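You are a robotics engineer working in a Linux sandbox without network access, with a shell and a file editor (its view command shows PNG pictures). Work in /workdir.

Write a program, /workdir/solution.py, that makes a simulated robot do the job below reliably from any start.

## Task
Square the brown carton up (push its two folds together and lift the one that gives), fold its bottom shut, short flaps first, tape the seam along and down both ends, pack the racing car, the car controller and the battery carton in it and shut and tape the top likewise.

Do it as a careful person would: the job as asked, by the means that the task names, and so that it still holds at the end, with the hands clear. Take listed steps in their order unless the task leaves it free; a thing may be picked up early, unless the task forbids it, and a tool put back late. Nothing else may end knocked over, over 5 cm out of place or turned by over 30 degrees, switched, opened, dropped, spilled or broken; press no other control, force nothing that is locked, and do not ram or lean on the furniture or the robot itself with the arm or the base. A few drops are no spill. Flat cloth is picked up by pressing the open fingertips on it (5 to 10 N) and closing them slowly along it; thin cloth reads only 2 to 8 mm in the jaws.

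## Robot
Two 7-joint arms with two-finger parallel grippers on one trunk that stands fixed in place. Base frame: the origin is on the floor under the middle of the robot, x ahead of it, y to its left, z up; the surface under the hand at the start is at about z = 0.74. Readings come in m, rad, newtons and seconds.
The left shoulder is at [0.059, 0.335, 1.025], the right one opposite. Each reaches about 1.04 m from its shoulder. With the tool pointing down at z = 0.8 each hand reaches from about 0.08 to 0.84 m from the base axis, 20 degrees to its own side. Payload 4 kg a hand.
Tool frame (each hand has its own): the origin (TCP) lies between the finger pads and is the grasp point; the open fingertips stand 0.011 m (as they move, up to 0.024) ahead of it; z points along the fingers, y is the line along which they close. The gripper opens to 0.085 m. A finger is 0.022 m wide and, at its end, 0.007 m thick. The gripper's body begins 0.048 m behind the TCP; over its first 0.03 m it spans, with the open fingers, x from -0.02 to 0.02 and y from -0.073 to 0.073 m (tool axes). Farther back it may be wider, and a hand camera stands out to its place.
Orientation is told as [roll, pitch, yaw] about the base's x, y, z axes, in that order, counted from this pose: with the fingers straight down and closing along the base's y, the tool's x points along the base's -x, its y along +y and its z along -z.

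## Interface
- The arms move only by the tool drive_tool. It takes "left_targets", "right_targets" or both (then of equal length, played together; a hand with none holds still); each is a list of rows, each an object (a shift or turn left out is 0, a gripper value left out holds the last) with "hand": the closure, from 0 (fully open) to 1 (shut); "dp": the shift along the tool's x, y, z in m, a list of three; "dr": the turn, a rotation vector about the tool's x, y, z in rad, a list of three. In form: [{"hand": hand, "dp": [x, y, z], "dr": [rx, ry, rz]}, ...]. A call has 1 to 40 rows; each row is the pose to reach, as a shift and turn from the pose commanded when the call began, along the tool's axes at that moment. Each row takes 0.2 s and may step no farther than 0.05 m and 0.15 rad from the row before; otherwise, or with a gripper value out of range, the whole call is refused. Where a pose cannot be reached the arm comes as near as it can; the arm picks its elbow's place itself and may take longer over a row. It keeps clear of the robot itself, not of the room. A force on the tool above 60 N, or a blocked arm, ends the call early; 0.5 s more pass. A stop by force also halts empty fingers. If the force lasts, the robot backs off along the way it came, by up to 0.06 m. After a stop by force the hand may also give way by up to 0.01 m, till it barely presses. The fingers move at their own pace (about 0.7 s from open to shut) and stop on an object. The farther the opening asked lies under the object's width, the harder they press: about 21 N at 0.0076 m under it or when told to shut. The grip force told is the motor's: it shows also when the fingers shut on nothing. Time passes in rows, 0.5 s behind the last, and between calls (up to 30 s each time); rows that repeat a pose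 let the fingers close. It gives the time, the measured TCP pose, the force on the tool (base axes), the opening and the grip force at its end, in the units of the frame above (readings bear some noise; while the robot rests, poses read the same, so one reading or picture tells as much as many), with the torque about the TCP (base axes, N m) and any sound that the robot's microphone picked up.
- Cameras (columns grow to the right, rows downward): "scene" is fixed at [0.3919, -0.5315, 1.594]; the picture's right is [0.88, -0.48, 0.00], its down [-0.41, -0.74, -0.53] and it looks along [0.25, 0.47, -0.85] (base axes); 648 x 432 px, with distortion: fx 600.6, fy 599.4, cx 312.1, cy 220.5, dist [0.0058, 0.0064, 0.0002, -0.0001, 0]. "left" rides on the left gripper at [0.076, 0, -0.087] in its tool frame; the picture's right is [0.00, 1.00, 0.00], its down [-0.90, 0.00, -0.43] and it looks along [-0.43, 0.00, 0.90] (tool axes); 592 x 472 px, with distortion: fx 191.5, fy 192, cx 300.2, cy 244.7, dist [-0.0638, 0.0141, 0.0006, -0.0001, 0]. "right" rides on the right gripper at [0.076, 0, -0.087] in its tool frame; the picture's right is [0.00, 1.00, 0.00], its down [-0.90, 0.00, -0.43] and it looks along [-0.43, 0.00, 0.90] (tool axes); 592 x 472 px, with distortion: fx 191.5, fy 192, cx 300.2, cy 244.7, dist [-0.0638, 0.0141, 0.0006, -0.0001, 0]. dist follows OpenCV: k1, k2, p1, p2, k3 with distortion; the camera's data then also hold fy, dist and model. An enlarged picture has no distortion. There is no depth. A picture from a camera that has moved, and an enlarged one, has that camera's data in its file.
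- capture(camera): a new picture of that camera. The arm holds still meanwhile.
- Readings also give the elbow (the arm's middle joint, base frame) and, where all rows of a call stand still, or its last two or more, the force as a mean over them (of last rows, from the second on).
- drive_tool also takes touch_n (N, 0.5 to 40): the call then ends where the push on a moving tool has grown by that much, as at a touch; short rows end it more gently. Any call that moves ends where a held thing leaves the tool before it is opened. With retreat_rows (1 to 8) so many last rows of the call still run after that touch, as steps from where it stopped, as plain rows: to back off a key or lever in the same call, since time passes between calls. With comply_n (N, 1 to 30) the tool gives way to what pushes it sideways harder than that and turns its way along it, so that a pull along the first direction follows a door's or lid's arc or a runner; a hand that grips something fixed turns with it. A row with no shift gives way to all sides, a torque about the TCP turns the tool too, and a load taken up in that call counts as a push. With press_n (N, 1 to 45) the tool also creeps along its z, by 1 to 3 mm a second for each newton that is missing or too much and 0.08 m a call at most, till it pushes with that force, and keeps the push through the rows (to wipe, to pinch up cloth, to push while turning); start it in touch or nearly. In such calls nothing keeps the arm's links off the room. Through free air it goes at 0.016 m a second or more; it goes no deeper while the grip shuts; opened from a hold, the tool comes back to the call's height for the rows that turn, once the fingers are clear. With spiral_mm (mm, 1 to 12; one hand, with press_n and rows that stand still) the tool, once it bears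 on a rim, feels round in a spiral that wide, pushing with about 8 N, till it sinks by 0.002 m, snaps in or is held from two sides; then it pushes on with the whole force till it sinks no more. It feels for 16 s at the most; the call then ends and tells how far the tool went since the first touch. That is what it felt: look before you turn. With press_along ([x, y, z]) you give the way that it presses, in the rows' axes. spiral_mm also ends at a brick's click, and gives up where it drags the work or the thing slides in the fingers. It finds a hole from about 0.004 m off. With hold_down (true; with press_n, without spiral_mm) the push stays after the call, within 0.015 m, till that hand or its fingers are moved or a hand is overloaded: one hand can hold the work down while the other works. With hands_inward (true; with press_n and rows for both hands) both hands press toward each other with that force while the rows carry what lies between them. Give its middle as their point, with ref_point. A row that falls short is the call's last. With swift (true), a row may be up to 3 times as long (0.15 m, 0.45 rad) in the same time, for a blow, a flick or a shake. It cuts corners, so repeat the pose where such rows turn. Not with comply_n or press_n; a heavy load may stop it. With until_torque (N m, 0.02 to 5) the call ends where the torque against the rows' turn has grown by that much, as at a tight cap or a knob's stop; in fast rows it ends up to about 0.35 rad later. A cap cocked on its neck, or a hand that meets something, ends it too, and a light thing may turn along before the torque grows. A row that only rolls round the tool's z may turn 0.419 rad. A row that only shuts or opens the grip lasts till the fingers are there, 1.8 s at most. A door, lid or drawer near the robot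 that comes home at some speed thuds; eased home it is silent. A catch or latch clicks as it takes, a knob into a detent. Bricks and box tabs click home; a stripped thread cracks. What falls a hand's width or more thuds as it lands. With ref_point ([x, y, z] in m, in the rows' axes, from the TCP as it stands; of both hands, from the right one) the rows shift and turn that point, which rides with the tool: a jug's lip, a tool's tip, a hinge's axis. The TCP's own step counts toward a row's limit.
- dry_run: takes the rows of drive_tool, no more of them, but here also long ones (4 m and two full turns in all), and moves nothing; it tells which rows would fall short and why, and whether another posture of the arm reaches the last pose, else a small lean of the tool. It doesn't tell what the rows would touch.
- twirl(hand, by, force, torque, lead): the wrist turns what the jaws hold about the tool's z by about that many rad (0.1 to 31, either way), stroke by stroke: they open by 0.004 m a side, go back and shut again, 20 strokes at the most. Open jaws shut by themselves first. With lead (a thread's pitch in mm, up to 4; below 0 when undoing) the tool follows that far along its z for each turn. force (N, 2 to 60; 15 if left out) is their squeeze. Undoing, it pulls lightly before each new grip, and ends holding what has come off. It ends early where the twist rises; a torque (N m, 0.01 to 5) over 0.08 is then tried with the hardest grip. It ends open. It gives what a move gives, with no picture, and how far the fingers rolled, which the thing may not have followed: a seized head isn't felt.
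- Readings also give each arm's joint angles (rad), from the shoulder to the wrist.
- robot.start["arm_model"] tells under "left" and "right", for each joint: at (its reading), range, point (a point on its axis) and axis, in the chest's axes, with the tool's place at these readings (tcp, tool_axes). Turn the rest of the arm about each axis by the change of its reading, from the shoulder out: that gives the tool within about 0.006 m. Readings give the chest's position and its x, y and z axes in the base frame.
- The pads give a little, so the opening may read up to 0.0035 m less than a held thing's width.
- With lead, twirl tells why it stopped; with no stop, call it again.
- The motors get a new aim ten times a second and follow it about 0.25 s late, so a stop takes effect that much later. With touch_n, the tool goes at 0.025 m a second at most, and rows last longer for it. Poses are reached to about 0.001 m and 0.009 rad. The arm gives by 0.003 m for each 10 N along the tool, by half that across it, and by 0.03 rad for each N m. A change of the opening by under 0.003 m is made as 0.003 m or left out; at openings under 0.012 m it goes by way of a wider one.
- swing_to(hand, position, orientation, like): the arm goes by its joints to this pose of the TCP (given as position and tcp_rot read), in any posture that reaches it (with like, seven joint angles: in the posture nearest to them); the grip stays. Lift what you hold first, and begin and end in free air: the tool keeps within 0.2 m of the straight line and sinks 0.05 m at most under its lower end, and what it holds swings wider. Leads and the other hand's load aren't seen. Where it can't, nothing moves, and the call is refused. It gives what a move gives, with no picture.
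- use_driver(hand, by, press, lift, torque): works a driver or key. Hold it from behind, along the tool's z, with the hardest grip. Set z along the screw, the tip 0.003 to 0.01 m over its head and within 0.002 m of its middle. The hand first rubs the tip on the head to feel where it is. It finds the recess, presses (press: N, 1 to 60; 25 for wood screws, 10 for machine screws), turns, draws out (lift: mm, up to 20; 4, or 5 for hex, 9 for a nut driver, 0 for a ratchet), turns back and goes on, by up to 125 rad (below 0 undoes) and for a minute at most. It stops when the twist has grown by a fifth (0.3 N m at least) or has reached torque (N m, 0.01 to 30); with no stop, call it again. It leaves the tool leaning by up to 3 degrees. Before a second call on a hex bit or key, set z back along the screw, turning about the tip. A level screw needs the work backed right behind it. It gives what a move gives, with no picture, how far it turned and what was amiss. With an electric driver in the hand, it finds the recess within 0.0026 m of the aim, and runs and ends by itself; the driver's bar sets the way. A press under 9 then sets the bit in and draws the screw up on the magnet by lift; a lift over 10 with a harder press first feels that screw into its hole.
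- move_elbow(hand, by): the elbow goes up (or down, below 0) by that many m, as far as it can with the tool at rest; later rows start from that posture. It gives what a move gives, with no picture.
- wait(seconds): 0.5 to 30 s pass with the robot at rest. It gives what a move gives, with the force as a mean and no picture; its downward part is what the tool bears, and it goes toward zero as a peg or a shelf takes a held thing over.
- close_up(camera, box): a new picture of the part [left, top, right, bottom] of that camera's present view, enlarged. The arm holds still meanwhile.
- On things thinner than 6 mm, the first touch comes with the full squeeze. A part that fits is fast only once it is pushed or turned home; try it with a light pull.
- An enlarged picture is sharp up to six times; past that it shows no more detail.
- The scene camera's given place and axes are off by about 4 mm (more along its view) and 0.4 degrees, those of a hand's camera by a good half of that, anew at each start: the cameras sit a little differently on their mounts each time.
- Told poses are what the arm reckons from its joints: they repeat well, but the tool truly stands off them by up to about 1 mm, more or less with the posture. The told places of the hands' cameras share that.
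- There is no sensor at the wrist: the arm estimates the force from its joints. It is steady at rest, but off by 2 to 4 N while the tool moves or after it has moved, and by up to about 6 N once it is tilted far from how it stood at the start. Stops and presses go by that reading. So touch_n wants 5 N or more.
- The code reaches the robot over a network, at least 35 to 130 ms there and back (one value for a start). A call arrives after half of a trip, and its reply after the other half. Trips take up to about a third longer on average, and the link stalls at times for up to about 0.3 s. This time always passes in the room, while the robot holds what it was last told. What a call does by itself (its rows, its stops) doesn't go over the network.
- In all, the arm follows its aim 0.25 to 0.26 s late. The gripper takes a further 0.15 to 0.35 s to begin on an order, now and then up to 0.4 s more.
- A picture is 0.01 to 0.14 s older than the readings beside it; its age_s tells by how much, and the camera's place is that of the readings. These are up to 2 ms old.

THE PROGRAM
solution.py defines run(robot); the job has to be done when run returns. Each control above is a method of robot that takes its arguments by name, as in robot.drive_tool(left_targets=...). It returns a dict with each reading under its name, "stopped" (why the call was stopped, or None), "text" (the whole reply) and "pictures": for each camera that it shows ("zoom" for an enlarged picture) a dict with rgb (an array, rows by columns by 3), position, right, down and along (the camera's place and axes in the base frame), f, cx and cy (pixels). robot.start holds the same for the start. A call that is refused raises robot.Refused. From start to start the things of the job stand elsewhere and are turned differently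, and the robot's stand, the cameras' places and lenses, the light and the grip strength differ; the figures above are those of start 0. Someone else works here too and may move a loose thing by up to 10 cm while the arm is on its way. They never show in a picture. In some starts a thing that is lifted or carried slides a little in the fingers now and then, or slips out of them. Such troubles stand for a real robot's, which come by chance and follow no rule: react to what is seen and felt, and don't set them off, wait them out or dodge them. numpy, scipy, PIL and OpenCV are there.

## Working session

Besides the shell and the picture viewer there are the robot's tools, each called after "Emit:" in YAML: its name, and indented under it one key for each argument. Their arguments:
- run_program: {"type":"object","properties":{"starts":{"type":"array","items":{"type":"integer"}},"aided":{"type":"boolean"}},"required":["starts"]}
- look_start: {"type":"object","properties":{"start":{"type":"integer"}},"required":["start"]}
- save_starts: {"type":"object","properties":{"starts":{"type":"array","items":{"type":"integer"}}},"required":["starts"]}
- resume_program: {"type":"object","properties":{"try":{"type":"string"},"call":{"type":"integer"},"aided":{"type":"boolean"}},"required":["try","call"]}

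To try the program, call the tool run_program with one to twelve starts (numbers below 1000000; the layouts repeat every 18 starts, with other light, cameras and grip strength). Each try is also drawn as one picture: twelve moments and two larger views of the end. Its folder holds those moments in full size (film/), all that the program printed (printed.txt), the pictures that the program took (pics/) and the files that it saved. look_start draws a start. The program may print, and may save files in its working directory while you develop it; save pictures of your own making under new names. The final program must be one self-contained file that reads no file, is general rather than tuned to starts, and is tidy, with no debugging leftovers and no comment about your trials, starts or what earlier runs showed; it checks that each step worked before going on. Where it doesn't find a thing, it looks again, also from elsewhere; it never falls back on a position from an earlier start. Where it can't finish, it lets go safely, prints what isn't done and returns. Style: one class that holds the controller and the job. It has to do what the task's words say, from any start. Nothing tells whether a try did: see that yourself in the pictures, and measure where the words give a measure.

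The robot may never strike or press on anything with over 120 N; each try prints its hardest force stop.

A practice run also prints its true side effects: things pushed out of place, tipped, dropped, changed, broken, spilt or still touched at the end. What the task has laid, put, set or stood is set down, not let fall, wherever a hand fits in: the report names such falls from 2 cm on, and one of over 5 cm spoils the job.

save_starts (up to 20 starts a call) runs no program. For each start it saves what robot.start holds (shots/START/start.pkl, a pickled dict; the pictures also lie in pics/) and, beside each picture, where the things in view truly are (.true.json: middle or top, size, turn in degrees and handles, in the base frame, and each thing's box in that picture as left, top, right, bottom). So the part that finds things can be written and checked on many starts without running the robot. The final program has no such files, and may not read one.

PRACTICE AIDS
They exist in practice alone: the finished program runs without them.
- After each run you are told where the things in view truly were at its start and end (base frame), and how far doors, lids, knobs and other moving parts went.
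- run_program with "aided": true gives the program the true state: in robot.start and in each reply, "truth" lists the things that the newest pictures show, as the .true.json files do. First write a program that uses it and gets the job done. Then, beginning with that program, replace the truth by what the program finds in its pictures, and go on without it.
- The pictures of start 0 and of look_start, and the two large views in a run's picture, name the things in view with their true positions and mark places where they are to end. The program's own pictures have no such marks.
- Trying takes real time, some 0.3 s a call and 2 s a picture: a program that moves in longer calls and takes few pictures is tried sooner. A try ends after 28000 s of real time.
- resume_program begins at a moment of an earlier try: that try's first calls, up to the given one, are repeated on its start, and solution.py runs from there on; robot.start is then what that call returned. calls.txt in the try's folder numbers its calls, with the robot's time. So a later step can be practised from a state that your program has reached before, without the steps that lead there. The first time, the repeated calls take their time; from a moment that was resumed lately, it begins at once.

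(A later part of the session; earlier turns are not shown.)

```bash
cd /workdir; cat src/c_look.py; cat src/c_sight.py
```

```text
    # ------------------------------------------------------------------ pictures

    def picture(self, hand):
        return self.developed(hand, self.robot.capture(camera=hand)["pictures"][hand])

    def developed(self, hand, raw):
        """A hand's picture with the part that is clear of the fingers, and with its tints.

        The tints are the logarithms of red over green, of green over blue and of the brightness,
        less those of the table.
        """
        picture = self.mounted(raw, self.mounts[hand])
        logs = np.log(cv2.GaussianBlur(raw["rgb"].astype(np.float32), (0, 0), 0.7) + 6)
        picture["tints"] = np.dstack([logs[..., 0] - logs[..., 1], logs[..., 1] - logs[..., 2], logs.mean(axis=2)])
        rows, columns = np.indices(logs.shape[:2])
        aside, down = np.abs(columns - raw["cx"]) / raw["f"], (rows - raw["cy"]) / raw["f"]
        gap = 4 * self.opening(hand)
        picture["clear"] = down < np.where(aside < gap - 0.03, 0.5, 0.085 + 0.3 * gap + 0.65 * (aside - gap - 0.12).clip(0))
        if hand not in self.table_tints:
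            tints, seen = self.plan(picture, (0.55, -0.05, 0), TABLE, (0.25, 0.6), 0.01)
            tints = tints[seen & (tints[..., 1] > 0.15)]
            redness = tints[:, 0] - tints[:, 1]
            self.table_tints[hand] = np.median(tints[redness <= np.percentile(redness, 60)], axis=0)
        picture["tints"] -= self.table_tints[hand]
        return picture

    @staticmethod
    def mounted(picture, mount):
        """A picture with its camera's place put right by a shift and a turn in the camera's axes."""
        turn = np.column_stack([picture["right"], picture["down"], picture["along"]])
        return dict(picture, eye=picture["position"] + turn @ mount[:3],
                    turn=turn @ Rotation.from_rotvec(mount[3:]).as_matrix())

    def calibrate(self, hand, pictures):
        """Learn how a camera sits on its mount from two pictures from one point, half a turn apart."""
        eye, half, step = pictures[0]["eye"], (0.24, 0.44), 0.002
        plans = [self.plan(picture, (*eye[:2], 0), TABLE, half, step) for picture in pictures]
        details = [tints[..., 2] - cv2.GaussianBlur(tints[..., 2], (0, 0), 5) for tints, _ in plans]
        first, second = ((128 + 127 * np.tanh(4 * detail)).astype(np.uint8) for detail in details)
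        both = cv2.erode((plans[0][1] & plans[1][1]).astype(np.uint8), np.ones((25, 25)))
        spots = cv2.goodFeaturesToTrack(first, 200, 0.01, 10, mask=both, blockSize=7)
        if spots is None:
            return False
        moved, tracked, _ = cv2.calcOpticalFlowPyrLK(first, second, spots, None, maxLevel=2)
        corner = np.array([eye[0] - half[0], eye[1] - half[1], TABLE])
        pixels = [self.project(picture, corner + step * cells[tracked == 1] @ [Y, X])
                  for picture, cells in zip(pictures, (spots, moved))]

        def misfit(mount):
            one, other = (self.mounted(picture, mount) for picture in pictures)
            offsets = self.project(other, self.cast(one, pixels[0], TABLE)) - pixels[1]
            return np.r_[2 * offsets.ravel(), mount / usual]

        usual = np.repeat([0.0025, 0.005], 3)
        result = least_squares(misfit, np.zeros(6), x_scale=usual, loss="soft_l1", bounds=(-4 * usual, 4 * usual))
        result = least_squares(misfit, result.x, x_scale=usual, loss="cauchy", bounds=(-4 * usual, 4 * usual))
        agreeing = np.sum(np.linalg.norm(result.fun[:-6].reshape(-1, 2), axis=1) < 1.5)
        self.note("mount %s %s %d of %d" % (hand, result.x * 1e3, agreeing, len(pixels[0])))
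        if agreeing >= 20:
            self.mounts[hand] = result.x
        return agreeing >= 20

    @staticmethod
    def project(picture, points):
        local = (points - picture["eye"]) @ picture["turn"]
        flat = local[..., :2] / np.maximum(local[..., 2:], 0.001)
        radius = (flat ** 2).sum(axis=-1, keepdims=True)
        bent = flat * (1 + picture["dist"][0] * radius + picture["dist"][1] * radius ** 2)
        return bent * [picture["f"], picture["fy"]] + [picture["cx"], picture["cy"]]

    @staticmethod
    def cast(picture, pixels, height):
        """The points at a height that pixels show."""
        lens = np.array([[picture["f"], 0, picture["cx"]], [0, picture["fy"], picture["cy"]], [0, 0, 1]])
        flat = cv2.undistortPoints(pixels.reshape(-1, 1, 2).astype(float), lens, np.array(picture["dist"]))[:, 0]
        rays = np.column_stack([flat, np.ones(len(flat))]) @ picture["turn"].T
        return picture["eye"] + rays * (picture["eye"][2] - height) / np.maximum(-rays[:, 2:], 0.01)

    def sample(self, picture, points):
        """The tints on a grid of points, and whether they are in view."""
        pixels = self.project(picture, points).clip(-9, 9999).astype(np.float32)
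        return (cv2.remap(picture["tints"], pixels, None, cv2.INTER_LINEAR, borderMode=cv2.BORDER_REPLICATE),
                cv2.remap(picture["clear"].astype(np.uint8), pixels, None, cv2.INTER_NEAREST) > 0)

    def plan(self, picture, place, height, half, step):
        """Samples of a level plane round a place, with rows along its s and columns along its l."""
        middle, s, l = self.frame(place, height)
        along, across = (step * np.arange(-round(size / step), round(size / step) + 1) for size in half)
        return self.sample(picture, middle + along[:, None, None] * s + across[:, None] * l)

    # ------------------------------------------------------------------ finding things by their outline

    def blobs(self, picture, name, height, least, most):
        """Convex outlines, as pixels and as points at a height, of a thing's colour with an area within limits.

        The glossy battery carton is also tried together with the glare next to it.
        """
        masks, outlines = [self.coloured(picture["tints"], name)], []
        if name == "battery carton":
            grey = cv2.cvtColor(picture["rgb"], cv2.COLOR_RGB2GRAY)
            masks.append(masks[0] | (grey > 1.35 * cv2.medianBlur(grey, 75)))
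        for mask in masks:
            mask = cv2.morphologyEx((mask & picture["clear"]).astype(np.uint8), cv2.MORPH_CLOSE, np.ones((3, 3)))
            outlines += cv2.findContours(mask, cv2.RETR_EXTERNAL, cv2.CHAIN_APPROX_NONE)[0]
        for hull in (cv2.convexHull(outline)[:, 0] for outline in outlines if len(outline) > 20):
            outline = np.vstack([np.linspace(corner, after, round(math.dist(corner, after)), endpoint=False)
                                 for corner, after in zip(hull, np.roll(hull, -1, axis=0))])
            points = self.cast(picture, outline, height)[:, :2].astype(np.float32)
            middle = points.mean(axis=0)
            if least < cv2.contourArea(points) < most and 0.15 < middle[0] < 1.0 and abs(middle[1]) < 0.8:
                yield outline, points

    def overhang(self, picture, outline, body):
        """How far, in pixels, the points of an outline lie outside the silhouette of a convex body."""
        points = self.project(picture, body)
        hull = points[cv2.convexHull(points.astype(np.float32), returnPoints=False).ravel()]
        sides = np.roll(hull, -1, axis=0) - hull
        normals = sides[:, ::-1] * [1, -1] / np.linalg.norm(sides, axis=1)[:, None]
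        return (outline @ normals.T - (hull * normals).sum(axis=1)).max(axis=1)

    def fit(self, picture, parts, place):
        """The place on the table where bodies best fill their outlines, and the mean misfit."""
        def misfit(values):
            origin, turn = np.array([values[0], values[1], TABLE]), spin(Z, values[2])
            return np.concatenate([self.overhang(picture, outline, origin + body @ turn.T) for outline, body in parts])

        result = least_squares(misfit, place, x_scale=[0.001, 0.001, 1], loss="soft_l1", max_nfev=30)
        distance = np.linalg.norm(picture["eye"] - [*result.x[:2], TABLE])
        return tuple(result.x), np.abs(result.fun).mean() * distance / picture["f"]

    @staticmethod
    def coloured(tints, name):
        """Where a picture's tints are those of a thing."""
        red, yellow, bright = np.moveaxis(tints, -1, 0)
        if name == "racing car":
            return (red < -0.35) & (bright > -1.7)
        if name == "car controller":
            return (red + yellow < -0.28) & (red > -0.3) & (bright > -0.5)
        if name == "battery carton":
            return ((yellow > 0.25) | ((red - yellow > 0.35) & (red > 0.1))) & (bright > -1.0)
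        return (red - yellow > 0.55) & (red > 0.35)

    def see_good(self, picture, name):
        """The place of one of the goods with its length, width and height as it lies, or None."""
        red, yellow, _ = np.moveaxis(picture["tints"], 2, 0)
        length, width, height = GOODS[name]["size"]
        boxy, found = name == "battery carton", []
        ways = [((length, width, height), 0), ((length, height, width), 0.0008)] + [((height, width, length), 0.0008)] * boxy
        for outline, points in self.blobs(picture, name, TABLE + height / 2, 0.6 * length * width, 5 * length * width):
            inside = cv2.fillPoly(np.zeros(red.shape, np.uint8), [outline.astype(np.int32)], 1)
            round_it = (cv2.dilate(inside, np.ones((9, 9))) > cv2.dilate(inside, np.ones((5, 5)))) & picture["clear"]
            on_table = np.sum(np.abs(yellow[round_it]) < 0.22) > 0.55 * round_it.sum()
            striped = np.mean(red[inside > 0] > 0.2) > 0.04 and np.mean(yellow[inside > 0] > 0.25) > 0.12
            if on_table and (striped or not boxy):
                middle, sides, angle = cv2.minAreaRect(points)
                for (size, doubt), turn in product(ways, (0, 90) if boxy else [90 * (sides[1] > sides[0])]):
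                    place, misfit = self.fit(picture, [(outline, good_body(size, boxy))], (*middle, angle + turn))
                    found.append((misfit + doubt, (*place[:2], wrap(place[2], 180), size)))
        misfit, place = min(found, default=(1, None))
        self.misfit = misfit
        return place if misfit < 0.003 else None

    def see_gun(self, picture):
        """The place of the tape gun and whether it has toppled off its side plate, or None."""
        found = []
        for (hub, hub_points), (handle, handle_points) in permutations(self.blobs(picture, "gun", TABLE + 0.05, 0.001, 0.008), 2):
            line = hub_points.mean(axis=0) - handle_points.mean(axis=0)
            if 0.07 < np.linalg.norm(line) < 0.17:
                angle = bearing(line) - 12
                guess = hub_points.mean(axis=0) - (spin(Z, angle) @ GUN_HUB)[:2]
                parts = [(hub, HUB_BODY + GUN_HEIGHT * Z), (handle, HANDLE_BODY + GUN_HEIGHT * Z)]
                found.append(self.fit(picture, parts, (*guess, angle))[::-1])
        misfit, place = min(found, default=(1, None))
        self.misfit = misfit
        return (*place, False) if misfit < 0.0045 else self.see_toppled_gun(picture)

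    def see_toppled_gun(self, picture):
        """The place of a gun that lies anyhow, taken from its handle: a red bar with the tape roll at one end."""
        found = []
        for _, points in self.blobs(picture, "gun", TABLE + GUN_HEIGHT, 0.0015, 0.007):
            middle, sides, angle = cv2.minAreaRect(points)
            for turn in (0, 180) if 0.085 < max(sides) < 0.17 and max(sides) > 2.2 * min(sides) else ():
                turn += angle + 90 * (sides[1] > sides[0])
                end = np.r_[middle, 0] - max(sides) / 2 * heading(turn)
                roll = end + (GUN_HUB[0] - HANDLE_END[0]) * heading(turn)
                tints, seen = self.plan(picture, (*roll[:2], turn), TABLE + 0.04, (0.06, 0.085), 0.003)
                area = 0.003 ** 2 * np.sum(seen & (tints[..., 0] > 0.15) & (tints[..., 1] > 0.3))
                found.append((area, (*(end - spin(Z, turn) @ HANDLE_END)[:2], turn, True)))
        area, place = max(found, default=(0, None))
        self.slit = sorted(round(f[0] * 1e4, 1) for f in found)
        return place if area > 0.0004 else None

    def lies_at(self, picture, name, place):
        """Whether what shows of the gun or of one of the goods lies within its outline at a place."""
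        if name in GOODS:
            body = good_body(place[3], True)
        else:
            body = (HANDLE_BODY if place[3] else HUB_BODY) + GUN_HEIGHT * Z
        body = [place[0], place[1], TABLE] + body @ spin(Z, place[2]).T
        scale = np.linalg.norm(picture["eye"] - body.mean(axis=0)) / picture["f"]
        misses = [np.percentile(self.overhang(picture, outline, body), 95) * scale
                  for outline, _ in self.blobs(picture, name, body[:, 2].mean(), 0.0012, 0.03)]
        self.note("hover %s" % np.round(np.array(misses) * 1e3, 1))
        return min(misses, default=1) < 0.006

    def see_gun_in_hand(self, picture):
        """How far the handle has slid lengthwise and crosswise between the pads and has turned, or None."""
        mask = cv2.morphologyEx(self.coloured(picture["tints"], "gun").astype(np.uint8), cv2.MORPH_OPEN, np.ones((5, 5)))
        outlines = cv2.findContours(mask, cv2.RETR_EXTERNAL, cv2.CHAIN_APPROX_NONE)[0]
        hub = max(outlines, key=cv2.contourArea, default=None)
        if hub is None or cv2.contourArea(hub) < 4000:
            return None
        hull, (position, tool) = cv2.convexHull(hub), self.pose("right")
        outline = np.array([pixel for pixel in hub[:, 0].tolist()
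                            if cv2.pointPolygonTest(hull, pixel, True) < 1.2 and pixel[1] > 1], float)

        def misfit(slip):
            origin, turn = gun_in_hand(slip)
            return self.overhang(picture, outline, position + (origin + slip[3] * Y + HUB_BODY @ turn.T) @ tool.T)

        result = least_squares(misfit, np.zeros(4), x_scale=[0.001, 0.001, 1, 0.001], loss="soft_l1", max_nfev=60)
        self.misfit = np.median(np.abs(result.fun))
        return result.x[:3] if np.median(np.abs(result.fun)) < 2 else None

    def see_tape(self, picture, seam, end):
        """Whether tape covers one half of a seam and runs on down the wall at that end.

        Glare may hide it on a stretch of the top.
        """
        top, s, l = seam
        run = np.r_[np.arange(-END, -0.006, 0.002), np.arange(0.012, 0.04, 0.001)][:, None, None]
        across = np.array([-0.046, -0.038, -0.014, -0.007, 0.007, 0.014, 0.038, 0.046])[:, None]
        tints, _ = self.sample(picture, top + end * (END + run.clip(None, 0)) * s - run.clip(0) * Z + across * l)
        tape = np.median(tints[:, 2:6], axis=1)
        darker, glossy = (tape - np.median(tints[:, [0, 1, 6, 7]], axis=1)) @ (X + Y), tape[:, 2] - tints[:, [1, 6], 2].max(axis=1)
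        self.taped = np.array([np.median(part) for part in np.array_split(darker, 9)])
        shows = [np.median(part) > 0.15 for part in np.array_split(np.maximum(darker, glossy), 9)]
        return sum(shows[:6]) >= 2 and all(shows[6:])

    def see_packed(self, picture, place):
        """The names of the goods that show on the floor of the open carton."""
        tints, _ = self.plan(picture, place, TABLE + 0.035, (LONG / 2 - 0.008, SHORT / 2 - 0.008), 0.002)
        tints = tints - np.median(tints, axis=(0, 1))
        masks = {name: self.coloured(tints, name) for name in GOODS}
        masks["battery carton"] &= tints[..., 2] > 0.1      # the shaded walls have its tint too
        self.note("packed %s" % [round(masks[n].sum() * 0.002 ** 2 / np.prod(GOODS[n]["size"][:2]), 2) for n in GOODS])
        return [name for name in GOODS if masks[name].sum() * 0.002 ** 2 > 0.25 * np.prod(GOODS[name]["size"][:2])]

    # ------------------------------------------------------------------ finding the carton by its top edges

    def edges(self, picture, place, height, half, step):
        """The strength of edges across s and across l on a level plane, and where it is in view."""
        tints, seen = self.plan(picture, place, height, half, step)
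        tints = np.dstack([7 * tints[..., 0] - 3 * tints[..., 1], tints[..., 2]])
        seen = cv2.erode(seen.astype(np.uint8), np.ones((5, 5))) > 0
        sharp, long = max(0.6, 0.0012 / step), 0.008 / step
        slopes = [np.gradient(cv2.GaussianBlur(tints, (0, 0), sigmaX=x, sigmaY=y), axis=axis)
                  for axis, (x, y) in enumerate([(long, sharp), (sharp, long)])]
        return [np.linalg.norm(slope, axis=2) * seen * 0.003 / step for slope in slopes], seen

    def search_top(self, picture, guess, height, size, spread):
        """The place near a guess where the four edges of a level rectangle show best."""
        step, span, best = 0.003, 70 if spread > 45 else 45, (0, guess)
        a, b = (round(side / 2 / step) for side in size)
        for angle in guess[2] + np.arange(-spread, spread + 1, 2):
            place = (*guess[:2], angle)
            strengths, seen = self.edges(picture, place, height, ((a + span) * step, (b + span) * step), step)
            ends, sides = (cv2.blur(np.where(seen, cv2.dilate(np.minimum(strength / 0.14, 1), np.ones((2, 2))), 0.4), box)
                           for strength, box in zip(strengths, [(2 * b, 1), (1, 2 * a)]))
            n = 2 * span + 1
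            scores = np.array([ends[:n, b:b + n], ends[-n:, b:b + n], sides[a:a + n, :n], sides[a:a + n, -n:]])
            score = scores.mean(axis=0) + 0.5 * scores.min(axis=0)
            i, j = np.unravel_index(score.argmax(), score.shape)
            middle, s, l = self.frame(place, 0)
            best = max(best, (score[i, j], (*(middle + step * ((i - span) * s + (j - span) * l))[:2], angle)))
        self.score = best[0]
        return best[1]

    def refine_top(self, picture, place, height, size):
        """A rectangle's place fitted to its edges, and whether they bear it out."""
        step, half = 0.001, np.round(np.array(size) * 500).astype(int)
        for window in (9, 6):
            strengths, _ = self.edges(picture, place, height, (half + 15) * step, step)
            rows, offsets, sides = [], [], []
            for axis, sign in product((0, 1), (-1, 1)):
                strength = np.moveaxis(strengths[axis], axis, 0)
                line = half[axis] + 15 + sign * half[axis]
                for at in np.linspace(-0.85, 0.85, 12) * half[1 - axis]:
                    profile = strength[line - window:line + window + 1, half[1 - axis] + 15 + round(at)]
                    if profile.max() > 0.09:
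                        weights = np.maximum(profile - 0.5 * profile.max(), 0)
                        offsets.append(weights @ np.arange(-window, window + 1) / weights.sum())
                        rows.append([1 - axis, axis, math.radians(at) * (2 * axis - 1), sign * half[axis] / 100])
                        sides.append(2 * axis + (sign > 0))
            if len(rows) < 12:
                return place, False
            rows = np.array(rows)
            fit = least_squares(lambda x: np.r_[rows @ x - offsets, 0.3 * x[3]], np.zeros(4), loss="cauchy")
            middle, s, l = self.frame(place, 0)
            place = (*(middle + step * (fit.x[0] * s + fit.x[1] * l))[:2], place[2] + fit.x[2])
        support = np.sort(np.bincount(sides, np.abs(fit.fun[:-1]) < 3.5, 4))
        self.support, self.scale = support, fit.x[3]
        return place, support[1] >= 6 and support.sum() >= 30 and abs(fit.x[3]) < 4

    def see_carton(self, picture, shape, guess, spread):
        """The carton's likeliest place in a shape, and whether it is sure.

        The heading of the flat one leads from its long wall to its short one; the slits show which is which.
        """
        height, size = SHAPES[shape]
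        place, sure = self.refine_top(picture, self.search_top(picture, guess, height, size, spread), height, size)
        if shape != "flat":
            return place, sure
        bright = self.plan(picture, place, height, (0.05, 0.125), 0.001)[0][..., 2]
        profile = np.hstack([bright[:, :60], bright[:, -60:]]).mean(axis=1)
        behind, ahead = (np.median(part) - part.min() for part in (profile[:31], profile[-31:]))
        self.slit = behind, ahead
        return (*place[:2], wrap(place[2] + 180 * (behind > ahead))), sure and abs(ahead - behind) > 0.08

    # ------------------------------------------------------------------ looking for things

    def survey(self):
        """Look down on the table with both hands, turn them round and look again."""
        for shift in (0, -0.06):
            views = {hand: [] for hand in HANDS}
            for camera in (-X, X):
                self.reach(*[self.view(hand, np.array([0.53 + shift, y, TABLE]), 0.41, camera)
                             for hand, y in zip(HANDS, (0.10, -0.34))], jaws={"left": 0, "right": 0})
                for hand in HANDS:
                    views[hand].append(self.picture(hand))
            if all([self.calibrate(hand, views[hand]) for hand in HANDS]):
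                break
        for name in GOODS:
            self.places[name] = self.see_good(views["left"][1], name) or self.see_good(views["left"][0], name)
        self.places["tape gun"] = self.see_gun(views["right"][0]) or self.see_gun(views["right"][1])

    def find(self, name):
        """The place of the gun or of one of the goods: sought where it was, beside that, then all over."""
        hand, see = ("left", partial(self.see_good, name=name)) if name in GOODS else ("right", self.see_gun)
        close = 0.33 if name in GOODS else 0.37

        def look(spot, distance):
            self.reach(**{hand: self.view(hand, np.array([*spot[:2], TABLE + 0.03]), distance, X)}, jaws={hand: 0})
            return see(self.picture(hand))

        last = self.places.get(name)
        spots = [np.add(last[:2], shift) for shift in ((-0.02, 0), (-0.08, 0.08), (0.06, -0.08))] if last else []
        for count, spot in enumerate(spots + LOOKOUTS[hand]):
            place = look(spot, close if count < len(spots) else 0.4)
            if place:
                if math.dist(place[:2], spot) > 0.06:
                    place = look((place[0] - 0.02, place[1]), close) or place
                self.places[name] = place
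                return place
        raise RuntimeError(f"the {name} is not to be seen")

    def look_for_carton(self, shape, guess, spread=16, held=False):
        """The carton's place if it has a given shape, else None. The left hand may be holding it."""
        height, aimed = SHAPES[shape][0], guess
        for count in range(5):
            middle, s, l = self.frame(aimed, height)
            side = math.copysign(1, l @ heading(60)) * (-1 if count in (2, 4) else 1)
            eye = middle + (0.05 * held + 0.04 * (count > 2)) * s
            self.reach(right=self.view("right", eye, min(0.41, 1.24 - height), side * l), jaws={"right": 0})
            place, sure = self.see_carton(self.picture("right"), shape, aimed, 90 if count > 1 and not held else spread)
            if sure and (count > 1 or self.near(place, aimed, 0.05, 20)):
                self.places["carton"] = place
                return place
            aimed = place if sure or (shape == "flat" and count < 2) else guess
        return None

    def find_carton(self, shape, **options):
        place = self.look_for_carton(shape, self.places["carton"], **options)
        if place is None:
            raise RuntimeError(f"the carton is not to be seen {shape}")
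        return place

    def goods_inside(self, carton):
        """The goods that show in the open carton, from above or, against glare, from its right."""
        middle, _, l = self.frame(carton, SHAPES["open"][0])
        seen = []
        for aside in (0, 0.15):
            self.reach(right=self.view("right", middle - aside * l, 0.31, l))
            seen += self.see_packed(self.picture("right"), carton)
        return seen

    def is_taped(self, seam):
        """Look at both ends of a seam, from a second point where the first shows no tape."""
        top, s, l = seam
        for hand, end in zip(HANDS, (-1, 1)):
            for out, up in ((0.21, 0.15), (0.23, 0.2)):
                poses = {other: self.aside(other) for other in HANDS}
                poses[hand] = self.view(hand, top + end * out * s - 0.02 * l, up, -l)
                self.reach(**poses, jaws={hand: 0})
                if self.see_tape(self.picture(hand), seam, end):
                    break
            else:
                return False
        return True

    def take(self, hand, name, choose):
        """Close a hand on a thing, after a last look that it still lies where it was found.

        choose(place) gives the hand's pose, the width to be gripped and the pose to end in.
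        """
        margin, self.misses = 0.016 if self.misses else 0.03, self.misses + 1
        place, confirmed = self.find(name), False
        for _ in range(5):
            pose, width, end = choose(place)
            above = self.raised(hand, pose, 0.2 if name in GOODS else 0.25)
            self.reach(**{hand: above}, jaws={hand: min(width + margin, JAWS)})
            self.go(**{hand: shifted(pose, 0.065 * Z)})
            if self.lies_at(self.picture(hand), name, place) or confirmed:
                break
            self.go(**{hand: above})
            seen = self.find(name)
            place, confirmed = seen, self.near(seen, place, 0.007, 7)
        else:
            raise RuntimeError(f"the {name} does not stay in its place")
        self.lower(**{hand: pose})
        self.grip(hand, 0)
        self.note("took")
        if abs(self.opening(hand) - width) > 0.006:
            raise RuntimeError(f"the fingers have not closed on the {name}")
        self.loads[hand], self.taken_at, self.misses = (name, width), pose, 0
        return place, pose, end
```

```bash
cd /workdir; cat src/d_carton.py src/f_goods.py; cat src/dev.py src/x3.py
```

```text
    # ------------------------------------------------------------------ setting the carton up

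    @staticmethod
    def frame(place, height):
        """The middle of a carton at a place (x, y, heading), and its s and l axes."""
        return np.array([place[0], place[1], height]), heading(place[2]), heading(place[2] + 90)

    @staticmethod
    def near(place, other, distance, angle, period=180.0):
        return math.dist(place[:2], other[:2]) < distance and abs(wrap(place[2] - other[2], period)) < angle

    def slide_flat(self, place):
        """Press two fingertips on the flat carton and slide it toward the place where it is opened."""
        turn = float(np.clip(wrap(FLAT_PLACE[2] - place[2]), -105, 105))
        start, end = np.array([*place[:2], TABLE + 2 * BOARD]), np.array([*FLAT_PLACE[:2], TABLE + 2 * BOARD])

        def touch(hand, share, height):
            side = 1 if hand == "left" else -1
            point = start + min(1, 2 * share) * (end - start) + height * Z
            point = point + side * 0.112 * heading(90 + turn * (np.clip(1.5 * share - 0.5, 0, 1) - 0.5))
            return fingertip(point, tools[hand], -Z)

        tools = {"left": axes(-Z, Y), "right": axes(-Z, X)}
        for hand in HANDS:
            spot = touch(hand, 0, 0)[0] - tip_length(0) * Z
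            tools[hand] = self.within_reach(hand, lambda tool: fingertip(spot + 0.05 * Z, tool, -Z),
                                            tools[hand][:, 0], 12 * (hand == "left"))[1]
        self.reach(*[touch(hand, 0, 0.05) for hand in HANDS], jaws={"left": 0, "right": 0})
        self.go(*[touch(hand, 0, -0.004) for hand in HANDS], step=0.012)
        self.go(*[[touch(hand, share, -0.004) for share in np.linspace(0, 1, 25)] for hand in HANDS], step=0.02)
        self.go(*[touch(hand, 1, 0.03) for hand in HANDS], step=0.012)
        self.go(*[touch(hand, 1, 0.15) for hand in HANDS])

    def square_up(self, place):
        """Push the two folds together, lift the one that gives, and bend the sleeve past square."""
        middle, s, l = self.frame(place, TABLE)
        crease = middle - (LONG - SHORT) / 2 * s + BOARD * Z

        def backstop(angle, squeeze, rise=0.0):
            lean = np.interp(angle, [20, 70], [0, 30])
            height = 0.001 + 0.022 * sin(lean)
            along = (LONG + SHORT) / 2 - squeeze + BOARD * sin(angle) - (height - 0.001) * cos(angle) / sin(angle)
            tool = leaning(s, lean, s)
            return middle + along * s + (height + rise) * Z + tool @ [FINGER[0], 0, -tip_length(0.06)], tool

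        def lifter(angle, squeeze, press=-0.005, rise=0.0):
            lean = np.interp(angle, [30, 60, 90, 150], [12, 15, 15, 8])
            tool = leaning(-s, lean, -l)
            fold = crease + SHORT * (sin(angle) * Z - cos(angle) * s)
            edge = fold - BOARD * (sin(angle) * s + cos(angle) * Z)
            drop = edge[2] - max(fold[2] + BOARD - JAWS * sin(lean) - press, TABLE + 0.003)
            point = edge - drop * Z + (drop * min(sin(lean) / cos(lean), cos(angle) / sin(angle)) + squeeze) * s
            return point + JAWS / 2 * (cos(lean) * s + sin(lean) * Z) - tip_length(JAWS) * tool[:, 2] + rise * Z, tool

        self.reach(backstop(2, -0.014, 0.08), lifter(2, -0.014, 0, 0.08), jaws={"left": 0.06, "right": JAWS})
        self.go(backstop(2, -0.014, 0.025), lifter(2, -0.014, 0, 0.025))
        self.lower(backstop(2, -0.014), lifter(2, -0.014, 0), 0.01)
        self.go(backstop(2, 0.027), lifter(2, 0.027), step=0.008)
        self.squeeze(s, 20)
        angles = np.arange(4.5, 92, 2.5)
        squeezes = np.interp(angles, [7, 20, 40, 70, 90], [0.027, 0.008, 0.003, 0.001, 0])
        self.go(list(map(backstop, angles, squeezes)), list(map(lifter, angles, squeezes)))
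        self.go(right=lifter(90, 0, 0.004))
        self.go(left=[shifted(self.goal["left"], 0.04 * s + 0.02 * Z), shifted(self.goal["left"], 0.12 * s + 0.2 * Z)],
                jaws={"left": JAWS})
        self.go(right=[lifter(angle, 0, 0.003) for angle in np.arange(92.5, 133, 2.5)])
        self.wait(9)    # the creases take their set
        self.go(right=shifted(self.goal["right"], 0.096 * Z - 0.024 * s), step=0.005)
        self.go(right=shifted(self.goal["right"], 0.06 * Z - 0.1 * s))

    def stand_up(self, place):
        """Squeeze the lying sleeve between its short walls and stand it on its top flaps."""
        middle, s, l = self.frame(place, TABLE + (SHORT + BOARD) / 2)
        there = np.array([WORK_PLACE[0], WORK_PLACE[1], ON_FLAPS]) - middle

        def hands(gap, shift, angle=0):
            poses = []
            for side in (1, -1):
                tool = axes(-side * cos(18) * s - sin(18) * l, -l)
                point, _ = fingertip(0.028 * Z + side * (LONG / 2 + BOARD + gap) * s, tool, -side * s, 0.06)
                poses.append((middle + shift + spin(s, angle) @ point, spin(s, angle) @ tool))
            return poses

        self.reach(*hands(0.06, 0.16 * Z), jaws={"left": 0.06, "right": 0.06})
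        self.lower(*hands(0.035, 0 * Z))
        self.go(*hands(-0.012, 0 * Z), step=0.007)
        self.squeeze(s, 9)
        self.go(*hands(-0.012, 0.09 * Z), step=0.02)
        ways = [hands(-0.012, 0.09 * Z + share * (there - 0.048 * Z), 90 * share) for share in np.linspace(0, 1, 19)]
        self.go(*map(list, zip(*ways)))
        self.go(*hands(-0.012, there + 0.001 * Z, 90), step=0.008)
        self.go(*hands(0.03, there, 90), step=0.007)
        self.go(*hands(0.09, there + 0.17 * Z, 90))

    def drag_by_flap(self, place, height):
        """Pinch the upright long flap on the left and take the open carton to the work place."""
        turn = wrap(WORK_PLACE[2] - place[2] + 20, 180) - 20
        start = np.array([place[0], place[1], WORK_PLACE[2] - turn])

        def pinch(share, rise=0.0):
            middle, s, l = self.frame(start + share * (WORK_PLACE - start), height)
            return middle + (SHORT + BOARD) / 2 * l + (DEEP / 2 + FLAP - 0.012 + rise) * Z, axes(-Z, s)

        self.reach(pinch(0, 0.06), self.aside("right"), jaws={"left": 0.05})
        self.lower(pinch(0))
        self.grip("left", 0)
        self.note("pinch")
        self.go([pinch(share) for share in np.linspace(0, 1, 2 + int(abs(turn) / 4))], step=0.015)
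        self.grip("left", 0.04)
        self.lift("left", 0.06)

    def turn_over(self, place):
        """Squeeze the carton between its long walls and turn its taped bottom down."""
        def hands(gap, height, angle, at):
            middle, s, l = self.frame(at, height)
            poses = []
            for side in (1, -1):
                camera = spin(l, -angle) @ -Z
                slant = 24 * cos(angle)
                tool = axes(-side * cos(slant) * l + sin(slant) * camera, camera)
                point = middle + side * (SHORT / 2 + BOARD / 2 + gap) * l
                rolled = FINGER[0] * (abs(sin(slant)) * side * l + (cos(slant) - 1) * np.sign(slant) * camera)
                poses.append((point + rolled - tip_length(0.06) * tool[:, 2], tool))
            return poses

        place, high = np.array(place), TABLE + 0.205
        self.reach(*hands(0.08, ON_FLAPS + 0.12, 0, place), jaws={"left": 0.06, "right": 0.06})
        self.lower(*hands(0.03, ON_FLAPS, 0, place))
        self.go(*hands(-0.012, ON_FLAPS, 0, place), step=0.007)
        self.squeeze(heading(place[2] + 90), 9)
        self.go(*hands(-0.012, high, 0, place), step=0.02)
        ways = [hands(-0.012, high, 180 * share, place + share * (WORK_PLACE - place)) for share in np.linspace(0, 1, 31)]
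        self.go(*map(list, zip(*ways)))
        self.go(*hands(-0.012, ON_BOTTOM + 0.02, 180, WORK_PLACE), step=0.025)
        self.go(*hands(-0.012, ON_BOTTOM - 0.001, 180, WORK_PLACE), step=0.006)
        self.go(*hands(0.03, ON_BOTTOM, 180, WORK_PLACE), step=0.007)
        self.go(*hands(0.10, ON_BOTTOM + 0.2, 180, WORK_PLACE))

    # ------------------------------------------------------------------ folding

    @staticmethod
    def on_flap(hinge, inward, radius, angle, tool, clear=0.0, opening=0.0):
        """The pose of a fingertip on the outside of a flap that is folded in by an angle.

        Open fingers straddle the flap, and the outer one pushes it.
        """
        push = cos(angle) * inward - sin(angle) * Z
        point = hinge + radius * (sin(angle) * inward + cos(angle) * Z) - (BOARD / 2 + clear) * push
        return fingertip(point, tool, push, opening, -np.sign(inward @ tool[:, 1]) if opening else 0)

    def presses(self, hand):
        self.note("presses")
        if self.force(hand)[2] < 6:
            raise RuntimeError(f"the {hand} hand does not bear on the flaps")

    def hold_flaps(self, place, height):
        """Press the long flaps down with the left hand, a finger on each."""
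        middle, s, _ = self.frame(place, height + (DEEP + BOARD) / 2)
        pose = fingertip(middle - 0.06 * s - 0.013 * Z, leaning(-s, 20, -s), -Z, 0.05)
        if np.linalg.norm(self.goal["left"][0] - pose[0]) > 0.035:
            self.lift("left", max(pose[0][2] + 0.1 - self.goal["left"][0][2], 0))
            self.reach(shifted(pose, 0.1 * Z), jaws={"left": 0.07})
            self.go(shifted(pose, 0.02 * Z), step=0.01)
        self.lift("left", pose[0][2] - self.goal["left"][0][2], step=0.004)
        self.presses("left")

    def fold_flaps(self, place, height):
        """Fold the short flaps, then the long ones. The left hand ends holding them down.

        The open left hand holds both short flaps level till the first long flap lies on them.
        A fingertip that bears on that flap's edge and slides on toward its crease presses
        the carton down instead of away.
        """
        middle, s, l = self.frame(place, height)
        short_level, long_level = middle + (DEEP / 2 - BOARD) * Z, middle + DEEP / 2 * Z

        def far(angle, clear=0.0):
            tool = leaning(l, np.interp(angle, [0, 60], [11, 6]), -l)
            return self.on_flap(short_level + LONG / 2 * s + 0.024 * l, -s, 0.071, angle, tool, clear, JAWS)

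        def near(angle, clear=0.0):
            angle = np.interp(angle, [-4, 25, 55, 75], [-4, 25, 73, 93])
            radius = np.interp(angle, [30, 90], [0.069, 0.042])
            tool = leaning(-s, np.interp(angle, [0, 90], [20, 28]), heading(place[2] - 130))
            return self.on_flap(short_level - LONG / 2 * s + 0.005 * l, s, radius, angle, tool, clear)

        def right(angle, clear=0.0):
            radius = np.interp(angle, [-4, 12, 32, 55, 90], [0.094, 0.0885, 0.081, 0.044, 0.040])
            return self.on_flap(long_level - (SHORT / 2 - 0.004) * l + 0.05 * s, l, radius, angle, leaning(-l, 45, -l), clear)

        def left(angle, clear=0.0):
            radius = np.interp(angle, [0, 60], [0.076, 0.0565])
            return self.on_flap(long_level + SHORT / 2 * l - 0.06 * s, -l, radius, angle, leaning(-s, 20, -s), clear, 0.05)

        angles = np.linspace(-4, 90, 21)
        self.reach(shifted(far(0, 0.025), 0.04 * Z), shifted(near(0, 0.025), 0.06 * Z), jaws={"left": JAWS, "right": 0})
        self.lower(far(0, 0.02), near(0, 0.02))
        self.go([far(angle) for angle in angles], [near(angle) for angle in angles])
        self.go(far(90, -0.003))
        self.go(right=[shifted(self.goal["right"], 0.04 * Z - 0.015 * s), shifted(self.goal["right"], 0.13 * Z - 0.03 * s)])
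        self.go(right=[shifted(right(0, 0.05), 0.05 * Z - 0.08 * s), right(-4, 0.025)])
        self.go(right=[right(angle) for angle in angles] + [right(90, -0.005), right(90, -0.009)])
        self.note("r90")
        self.lift("left", 0.13)
        self.presses("right")
        self.reach(shifted(left(0, 0.028), 0.04 * Z), jaws={"left": 0.05})
        self.go(left(0, 0.025), step=0.025)
        self.go([left(angle) for angle in angles])
        self.hold_flaps(place, height)
        self.go(right=[shifted(self.goal["right"], 0.02 * Z), shifted(self.goal["right"], 0.1 * Z - 0.08 * l)])

    # ------------------------------------------------------------------ the goods

    @staticmethod
    def grasp(place, crosswise, flip, lean, offset=0.0):
        """A pose round one of the goods, and the width between the pads.

        The wrist leans to the camera's side, and the fingers take it offset from its middle to the other.
        """
        length, width, height = place[3]
        width = length if crosswise else width
        along = heading(place[2] + 90 * crosswise + flip)
        rise = 0.22 * height + FINGER[0] * abs(sin(lean)) + tip_length(width) * cos(lean)
        point = np.array([place[0], place[1], TABLE + rise]) + (0.008 * sin(lean) - offset) * along
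        return (point, leaning(along, lean, along)), width

    @staticmethod
    def carried(pose, place, to, rise=0.0):
        """The pose of a hand that has taken a thing from one place on the table to another."""
        turn = spin(Z, to[2] - place[2])
        return np.array([to[0], to[1], rise]) + turn @ (pose[0] - [place[0], place[1], 0]), turn @ pose[1]

    def set_down(self, pose):
        """Lower what the left hand carries till it rests, and let it go."""
        stop = self.move(pose, step=0.006, touch_n=8)
        self.note("set")
        if "left" not in self.loads or self.goal["left"][0][2] > pose[0][2] + 0.035:
            raise RuntimeError(f"a thing has not come down to its place: {stop}")
        self.grip("left", self.loads.pop("left")[1] + 0.01)

    def put_back(self):
        """Carry what the left hand holds back to where it was taken from."""
        above = shifted(self.taken_at, 0.21 * Z)
        self.lift("left", above[0][2] - self.goal["left"][0][2])
        self.reach(above)
        self.go(shifted(self.taken_at, 0.03 * Z))
        self.set_down(self.taken_at)

    def park(self, name, spot):
        """Put one of the goods out of the carton's way, where it can be taken from straight above.

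        After a miss the fingers try another spot on it, since a neighbour may be in their way.
        """
        offset = (0, 0.2, -0.2)[self.misses % 3] * GOODS[name]["size"][0]
        sides = (1, 0) if self.misses % 2 else (0, 1)

        def choose(place):
            for lean, crosswise, flip in product((0, 10, -10, 18, -18, -26, -34, -42), sides, (0, 180)):
                pose, width = self.grasp(place, crosswise, flip, lean, 0 if crosswise else offset * cos(flip))
                above = shifted(pose, 0.2 * Z)
                if width > 0.07 or np.linalg.norm(self.wrist("left", above)) > REACH + 0.02:
                    continue
                cost, _, joints = self.route("left", above)
                for end in (self.carried(pose, place, (*spot, to)) for to in (0, 180) if cost < 0.3):
                    if self.route("left", end, pose, joints)[0] < 0.3:
                        return pose, width, end
            raise RuntimeError(f"the {name} is out of reach")

        place, pose, end = self.take("left", name, choose)
        corner = np.array([spot[0], min(place[1], spot[1])])
        way = np.vstack([np.linspace(place[:2], corner, 20), np.linspace(corner, spot, 20)])
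        others = [self.places[other][:2] for other in GOODS if other != name and self.places[other]]
        crowded = any(np.linalg.norm(way[:-2] - other, axis=1).min() < 0.125 for other in others if other[1] < spot[1])
        rise = (0.068 if crowded else 0.03) * Z
        self.lift("left", rise[2], step=0.02)
        self.reach(shifted(end, rise + (corner[1] - spot[1]) * Y))
        self.go(shifted(end, rise))
        self.set_down(end)
        self.lift("left", 0.2)
        self.places[name] = (*spot, 0)

    def pack(self, name, carton):
        """Set one of the goods down in its place in the open carton, crosswise to the seam."""
        middle, s, l = self.frame(carton, 0)
        slot, small = GOODS[name]["slot"], GOODS[name]["size"][0] < 0.07
        spot = middle + slot[0] * s + slot[1] * l

        def choose(place):
            options = []
            for flip in (0, 180):
                pose, width = self.grasp(place, small, flip, 10 * small, 0 if small else 0.022 - slot[1])
                end = self.carried(pose, place, (*spot[:2], carton[2] - 90 - flip), 2 * BOARD)
                options.append((self.route("left", shifted(pose, 0.2 * Z))[0], flip, (pose, width, end)))
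            return min(options)[2]

        _, pose, end = self.take("left", name, choose)
        above = shifted(end, (DEEP + FLAP + 0.012) * Z)
        self.lift("left", 0.07)
        self.reach((np.r_[middle[:2] + 0.24 * l[:2] - 0.06 * s[:2], pose[0][2] + 0.07], end[1]))
        self.lift("left", above[0][2] - self.goal["left"][0][2])
        self.go(above)
        self.go(shifted(end, 0.06 * Z), step=0.025)
        self.set_down(end)
        self.go(above, step=0.03)
        self.retire("left")


import pickle,traceback,time
np.set_printoptions(precision=1, suppress=True, linewidth=170)
def _err(p,t,per=180): return 'None' if p is None else '?' if t is None else str(np.array([(p[0]-t[0])*1e3,(p[1]-t[1])*1e3,wrap(p[2]-t[2],per)]))
def _fmt(p): return 'None' if p is None else '%.3f %.3f %.0f'%tuple(p[:3])
class Dev(Packer):
    log=[]; moves=[]; heard_log=[]; T={}; all={}; out=open('dev.txt','w'); misfit=score=scale=0; support=slit=taped=''
    def say(s,*a): print('t%.0f'%s.state['t'],*a,file=s.out,flush=True)
    def picture(s,cam):
        r=s.robot.capture(camera=cam); t=r.get('truth') or []; s.T={x['name']:x for x in (t['things'] if isinstance(t,dict) else t)}
        s.all=dict(s.all,**s.T); pic=r['pictures'][cam]
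        s.log.append(dict(cam=cam,pic=dict(pic,rgb=cv2.imencode('.png',pic['rgb'])[1]),truth=s.T,t=s.state['t'],tag='',pose={h:s.pose(h) for h in HANDS},w={h:s.opening(h) for h in HANDS},mount=s.mounts.get(cam),tint=s.table_tints.get(cam),places=dict(s.places),slip=s.gun_slip))
        return s.developed(cam,pic) if cam in HANDS else pic
    def note(s,tag):
        s.say('  ',tag,'L',s.force('left'),'R',s.force('right'),'w %.1f %.1f'%(s.opening('left')*1e3,s.opening('right')*1e3),' '.join(x[7:] for x in s.heard_log)); s.heard_log.clear()
    def drive(s,rows,jaws,options):
        stop=Packer.drive(s,rows,jaws,options); s.heard_log+=[l for l in s.state['text'].split('\n') if l.startswith('heard')]
        where=[(f.name,f.lineno) for f in traceback.extract_stack() if f.name in vars(Packer) and f.name not in ('drive','move','go','reach','travel','lift','grip','lower')][-1:]
        s.moves.append(dict(t=s.state['t'],rows=rows,q={h:s.joints(h) for h in HANDS},F={h:s.force(h) for h in HANDS},pose={h:s.pose(h) for h in HANDS},w={h:s.opening(h) for h in HANDS},stop=stop,text=s.state['text'],where=where))
        if stop: s.say('  STOP',where,stop[:150 if 'held' not in stop else 45])
        return stop
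    def xy(s,n): t=s.T.get(n); return t and (t['centre'][0],t['centre'][1],t['yaw'])
    def tag(s,x): s.log[-1]['tag']=x; return '#%d'%(len(s.log)-1)
    def see_good(s,picture,name):
        p=Packer.see_good(s,picture,name); s.say('see',s.tag(name),name,_fmt(p),'err',_err(p,s.xy(name)),'mis %.1f'%(s.misfit*1e3),'' if p is None or p[3]==GOODS[name]['size'] else p[3]); return p
    def see_gun(s,picture):
        p=Packer.see_gun(s,picture); s.say('see',s.tag('gun'),'gun',_fmt(p),'err',_err(p,s.xy('red tape gun')),'mis %.1f'%(s.misfit*1e3)); return p
    def lies_at(s,picture,name,place):
        r=Packer.lies_at(s,picture,name,place); s.say('hover',s.tag('hover '+name),name,r,'err',_err(place,s.xy(name if name in GOODS else 'red tape gun'))); return r
    def see_gun_in_hand(s,picture):
        r=Packer.see_gun_in_hand(s,picture); g=s.T.get('red tape gun'); p,R=s.pose('right'); tr=''
        if g and r is not None:
            c=R.T@(np.array(g['centre'])-p); o,G=gun_in_hand(r-(r if s.gun_seat is None else s.gun_seat)); u=unit(R.T@(np.array(g['centre'])-g['handles'][0]))
            tr='err %s true beta %.1f'%((o-c)*1e3,math.degrees(math.atan2(u[2],u[0]))-16)
        s.say('inhand',s.tag('inhand'),None if r is None else r*[1e3,1e3,1],'mis %.1f'%s.misfit,tr); return r
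    def see_tape(s,picture,seam,end):
        r=Packer.see_tape(s,picture,seam,end); s.log[-1]['seam']=seam,end; s.say('tape',s.tag('tape'),end,r,np.round(s.taped*100)); return r
    def see_packed(s,picture,place):
        r=Packer.see_packed(s,picture,place); s.tag('packed'); return r
    def true_carton(s,shape):
        t=s.T.get('brown carton back wall'); A=np.array; s.th=s.cz=0
        if t is None: return None
        if shape=='flat':
            ax=t['axis']; d=unit([ax[1],-ax[0],0]); c=A(t['pivot'])+0.205*d; return (c[0],c[1],bearing(d))
        a=unit(t['axis']); P=A(t['pivot']); v=A(t['centre'])-P
        d=Rotation.from_rotvec(a*0.00175/0.12).as_matrix()@unit(v-a*(v@a)); th=180-t['now']
        u=-cos(th)*d+sin(th)*np.cross(d,a); C=P+0.12*d-0.085*u; s.th=th; s.cz=C[2]
        return (C[0],C[1],bearing(d))
    def see_carton(s,picture,shape,guess,spread):
        s.slit=''; p,sure=Packer.see_carton(s,picture,shape,guess,spread); s.log[-1]['guess']=guess,spread
        s.say('see',s.tag(shape),shape,_fmt(p),sure,'err',_err(p,s.true_carton(shape),360 if shape=='flat' else 180),'sc %.2f'%s.score,s.support,'%.1f'%s.scale,np.round(s.slit,2).tolist() if shape=='flat' else 'wall %.0f z %.3f'%(s.th,s.cz),
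              ' '.join('%s%s=%.0f'%(n.split()[2][0],n.split()[3][0],t['now']) for n,t in sorted(s.T.items()) if 'flap' in n and abs(t['now'])>1.5 and abs(t['now']-90)>1.5))
        return p,sure
    def attempt(s,step,tries,hands=HANDS):
        def wrapped():
            s.say('STEP',getattr(step,'func',step).__name__)
            try: step()
            except (RuntimeError,s.robot.Refused) as e:
                s.say('TROUBLE',e,[(f.name,f.lineno) for f in traceback.extract_tb(e.__traceback__)][1:-1]); print('t%.0f'%s.state['t'],end=' '); s.picture('scene'); s.tag('trouble'); raise
        return Packer.attempt(s,wrapped,min(tries,s.tries),hands)
    tries=10
    def steps(s): return Packer.steps(s)[FIRST:LAST]
def run(robot):
    s=Dev(robot)
    try:
        for k,v in SET.items(): setattr(s,k,v)
        s.do_job(); print('t%.0f'%s.state['t'])
    finally:
        pickle.dump(s.log,open('log.pkl','wb')); pickle.dump(s.moves,open('moves.pkl','wb'))
def gun_truth(s):
    s.picture('scene'); g=s.T.get('red tape gun'); t=s.true_carton('x')
    return ('unseen' if not g else '%.3f %.3f z%.0f yaw %.0f tilt %.0f handle z%.0f'%(*g['centre'][:2],g['centre'][2]*1e3-740,g['yaw'],g['tilt'],g['handles'][0][2]*1e3-740))+' box '+_fmt(t)
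class G(Dev):
    def note(s,tag):
        Dev.note(s,tag)
        if V.get('probe') and tag in('hanging','raised','turned','tilted','laid'):
            s.picture('right'); g=s.T.get('red tape gun'); p,R=s.pose('right')
            if not g: print(' ',tag,'unseen'); return
            c=np.array(g['centre']); h=np.array(g['handles'][0]); u=unit(c-h)
            print('  %-7s'%tag,'handle in tool',R.T@(h-p)*1e3,'dip %.0f'%math.degrees(math.asin(-u[2])),'tilt %.0f'%g['tilt'],'foot %.0f'%(g['foot_top_z'][0]*1e3-740),'F',s.force('right'),'w%.1f'%(s.opening('right')*1e3))
def run(robot):
    s=G(robot)
    try:
        s.mounts=dict(left=np.array([.7,2.9,.6,-1.8,-1.5,-.7])/1e3,right=np.array([.6,-1,-.4,1,-2.5,-1])/1e3)
        s.table_tints=V['tints']={h:np.array(t) for h,t in V['tints'].items()}
        s.places={'carton':(0.502,-0.145,22.),'tape gun':(0.615,-0.537,15.,False)}; s.gun_home=s.places['tape gun']; s.gun_seat=np.array([.0002,-.0018,.4])
        s.loads['right']=('tape gun',0.022); seam=s.frame(s.places['carton'],ON_FLAPS+(DEEP+BOARD)/2)
        for k,(a,b,share) in enumerate(V['drops']):
            if k: s.take_gun()
            P=[s.goal['right'],s.gun_at(seam,END+ROLLER_RADIUS-0.02,0.03,60,-0.15),s.gun_at(seam,-0.05,0.04,50,-0.16)]
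            if a: s.reach(right=P[a])
            path=s.sweep(P[a],P[b]); n=max(1,round(share*len(path)))
            if n>3: s.move(right=path[:n-3])
            del s.loads['right']; s.move(right=path[max(n-3,0):n+2],jaws={'right':0.05}); s.places['tape gun']=(*s.pose('right')[0][:2],0); s.wait(1.5)
            print('DROP',a,b,share,gun_truth(s)); s.let_go(['right'])
            def rec(): s.withdraw('left'); s.recover_gun()
            ok=s.attempt(rec,V.get('tries',2),['right']); print('  t%.0f'%s.state['t'],ok,gun_truth(s))
            if not ok: break
        else:
            if V.get('tape'): print(s.attempt(partial(s.tape,ON_FLAPS,'bottom up'),2,['right']),gun_truth(s))
    finally:
        pickle.dump(s.log,open('log.pkl','wb')); pickle.dump(s.moves,open('moves.pkl','wb'))
```

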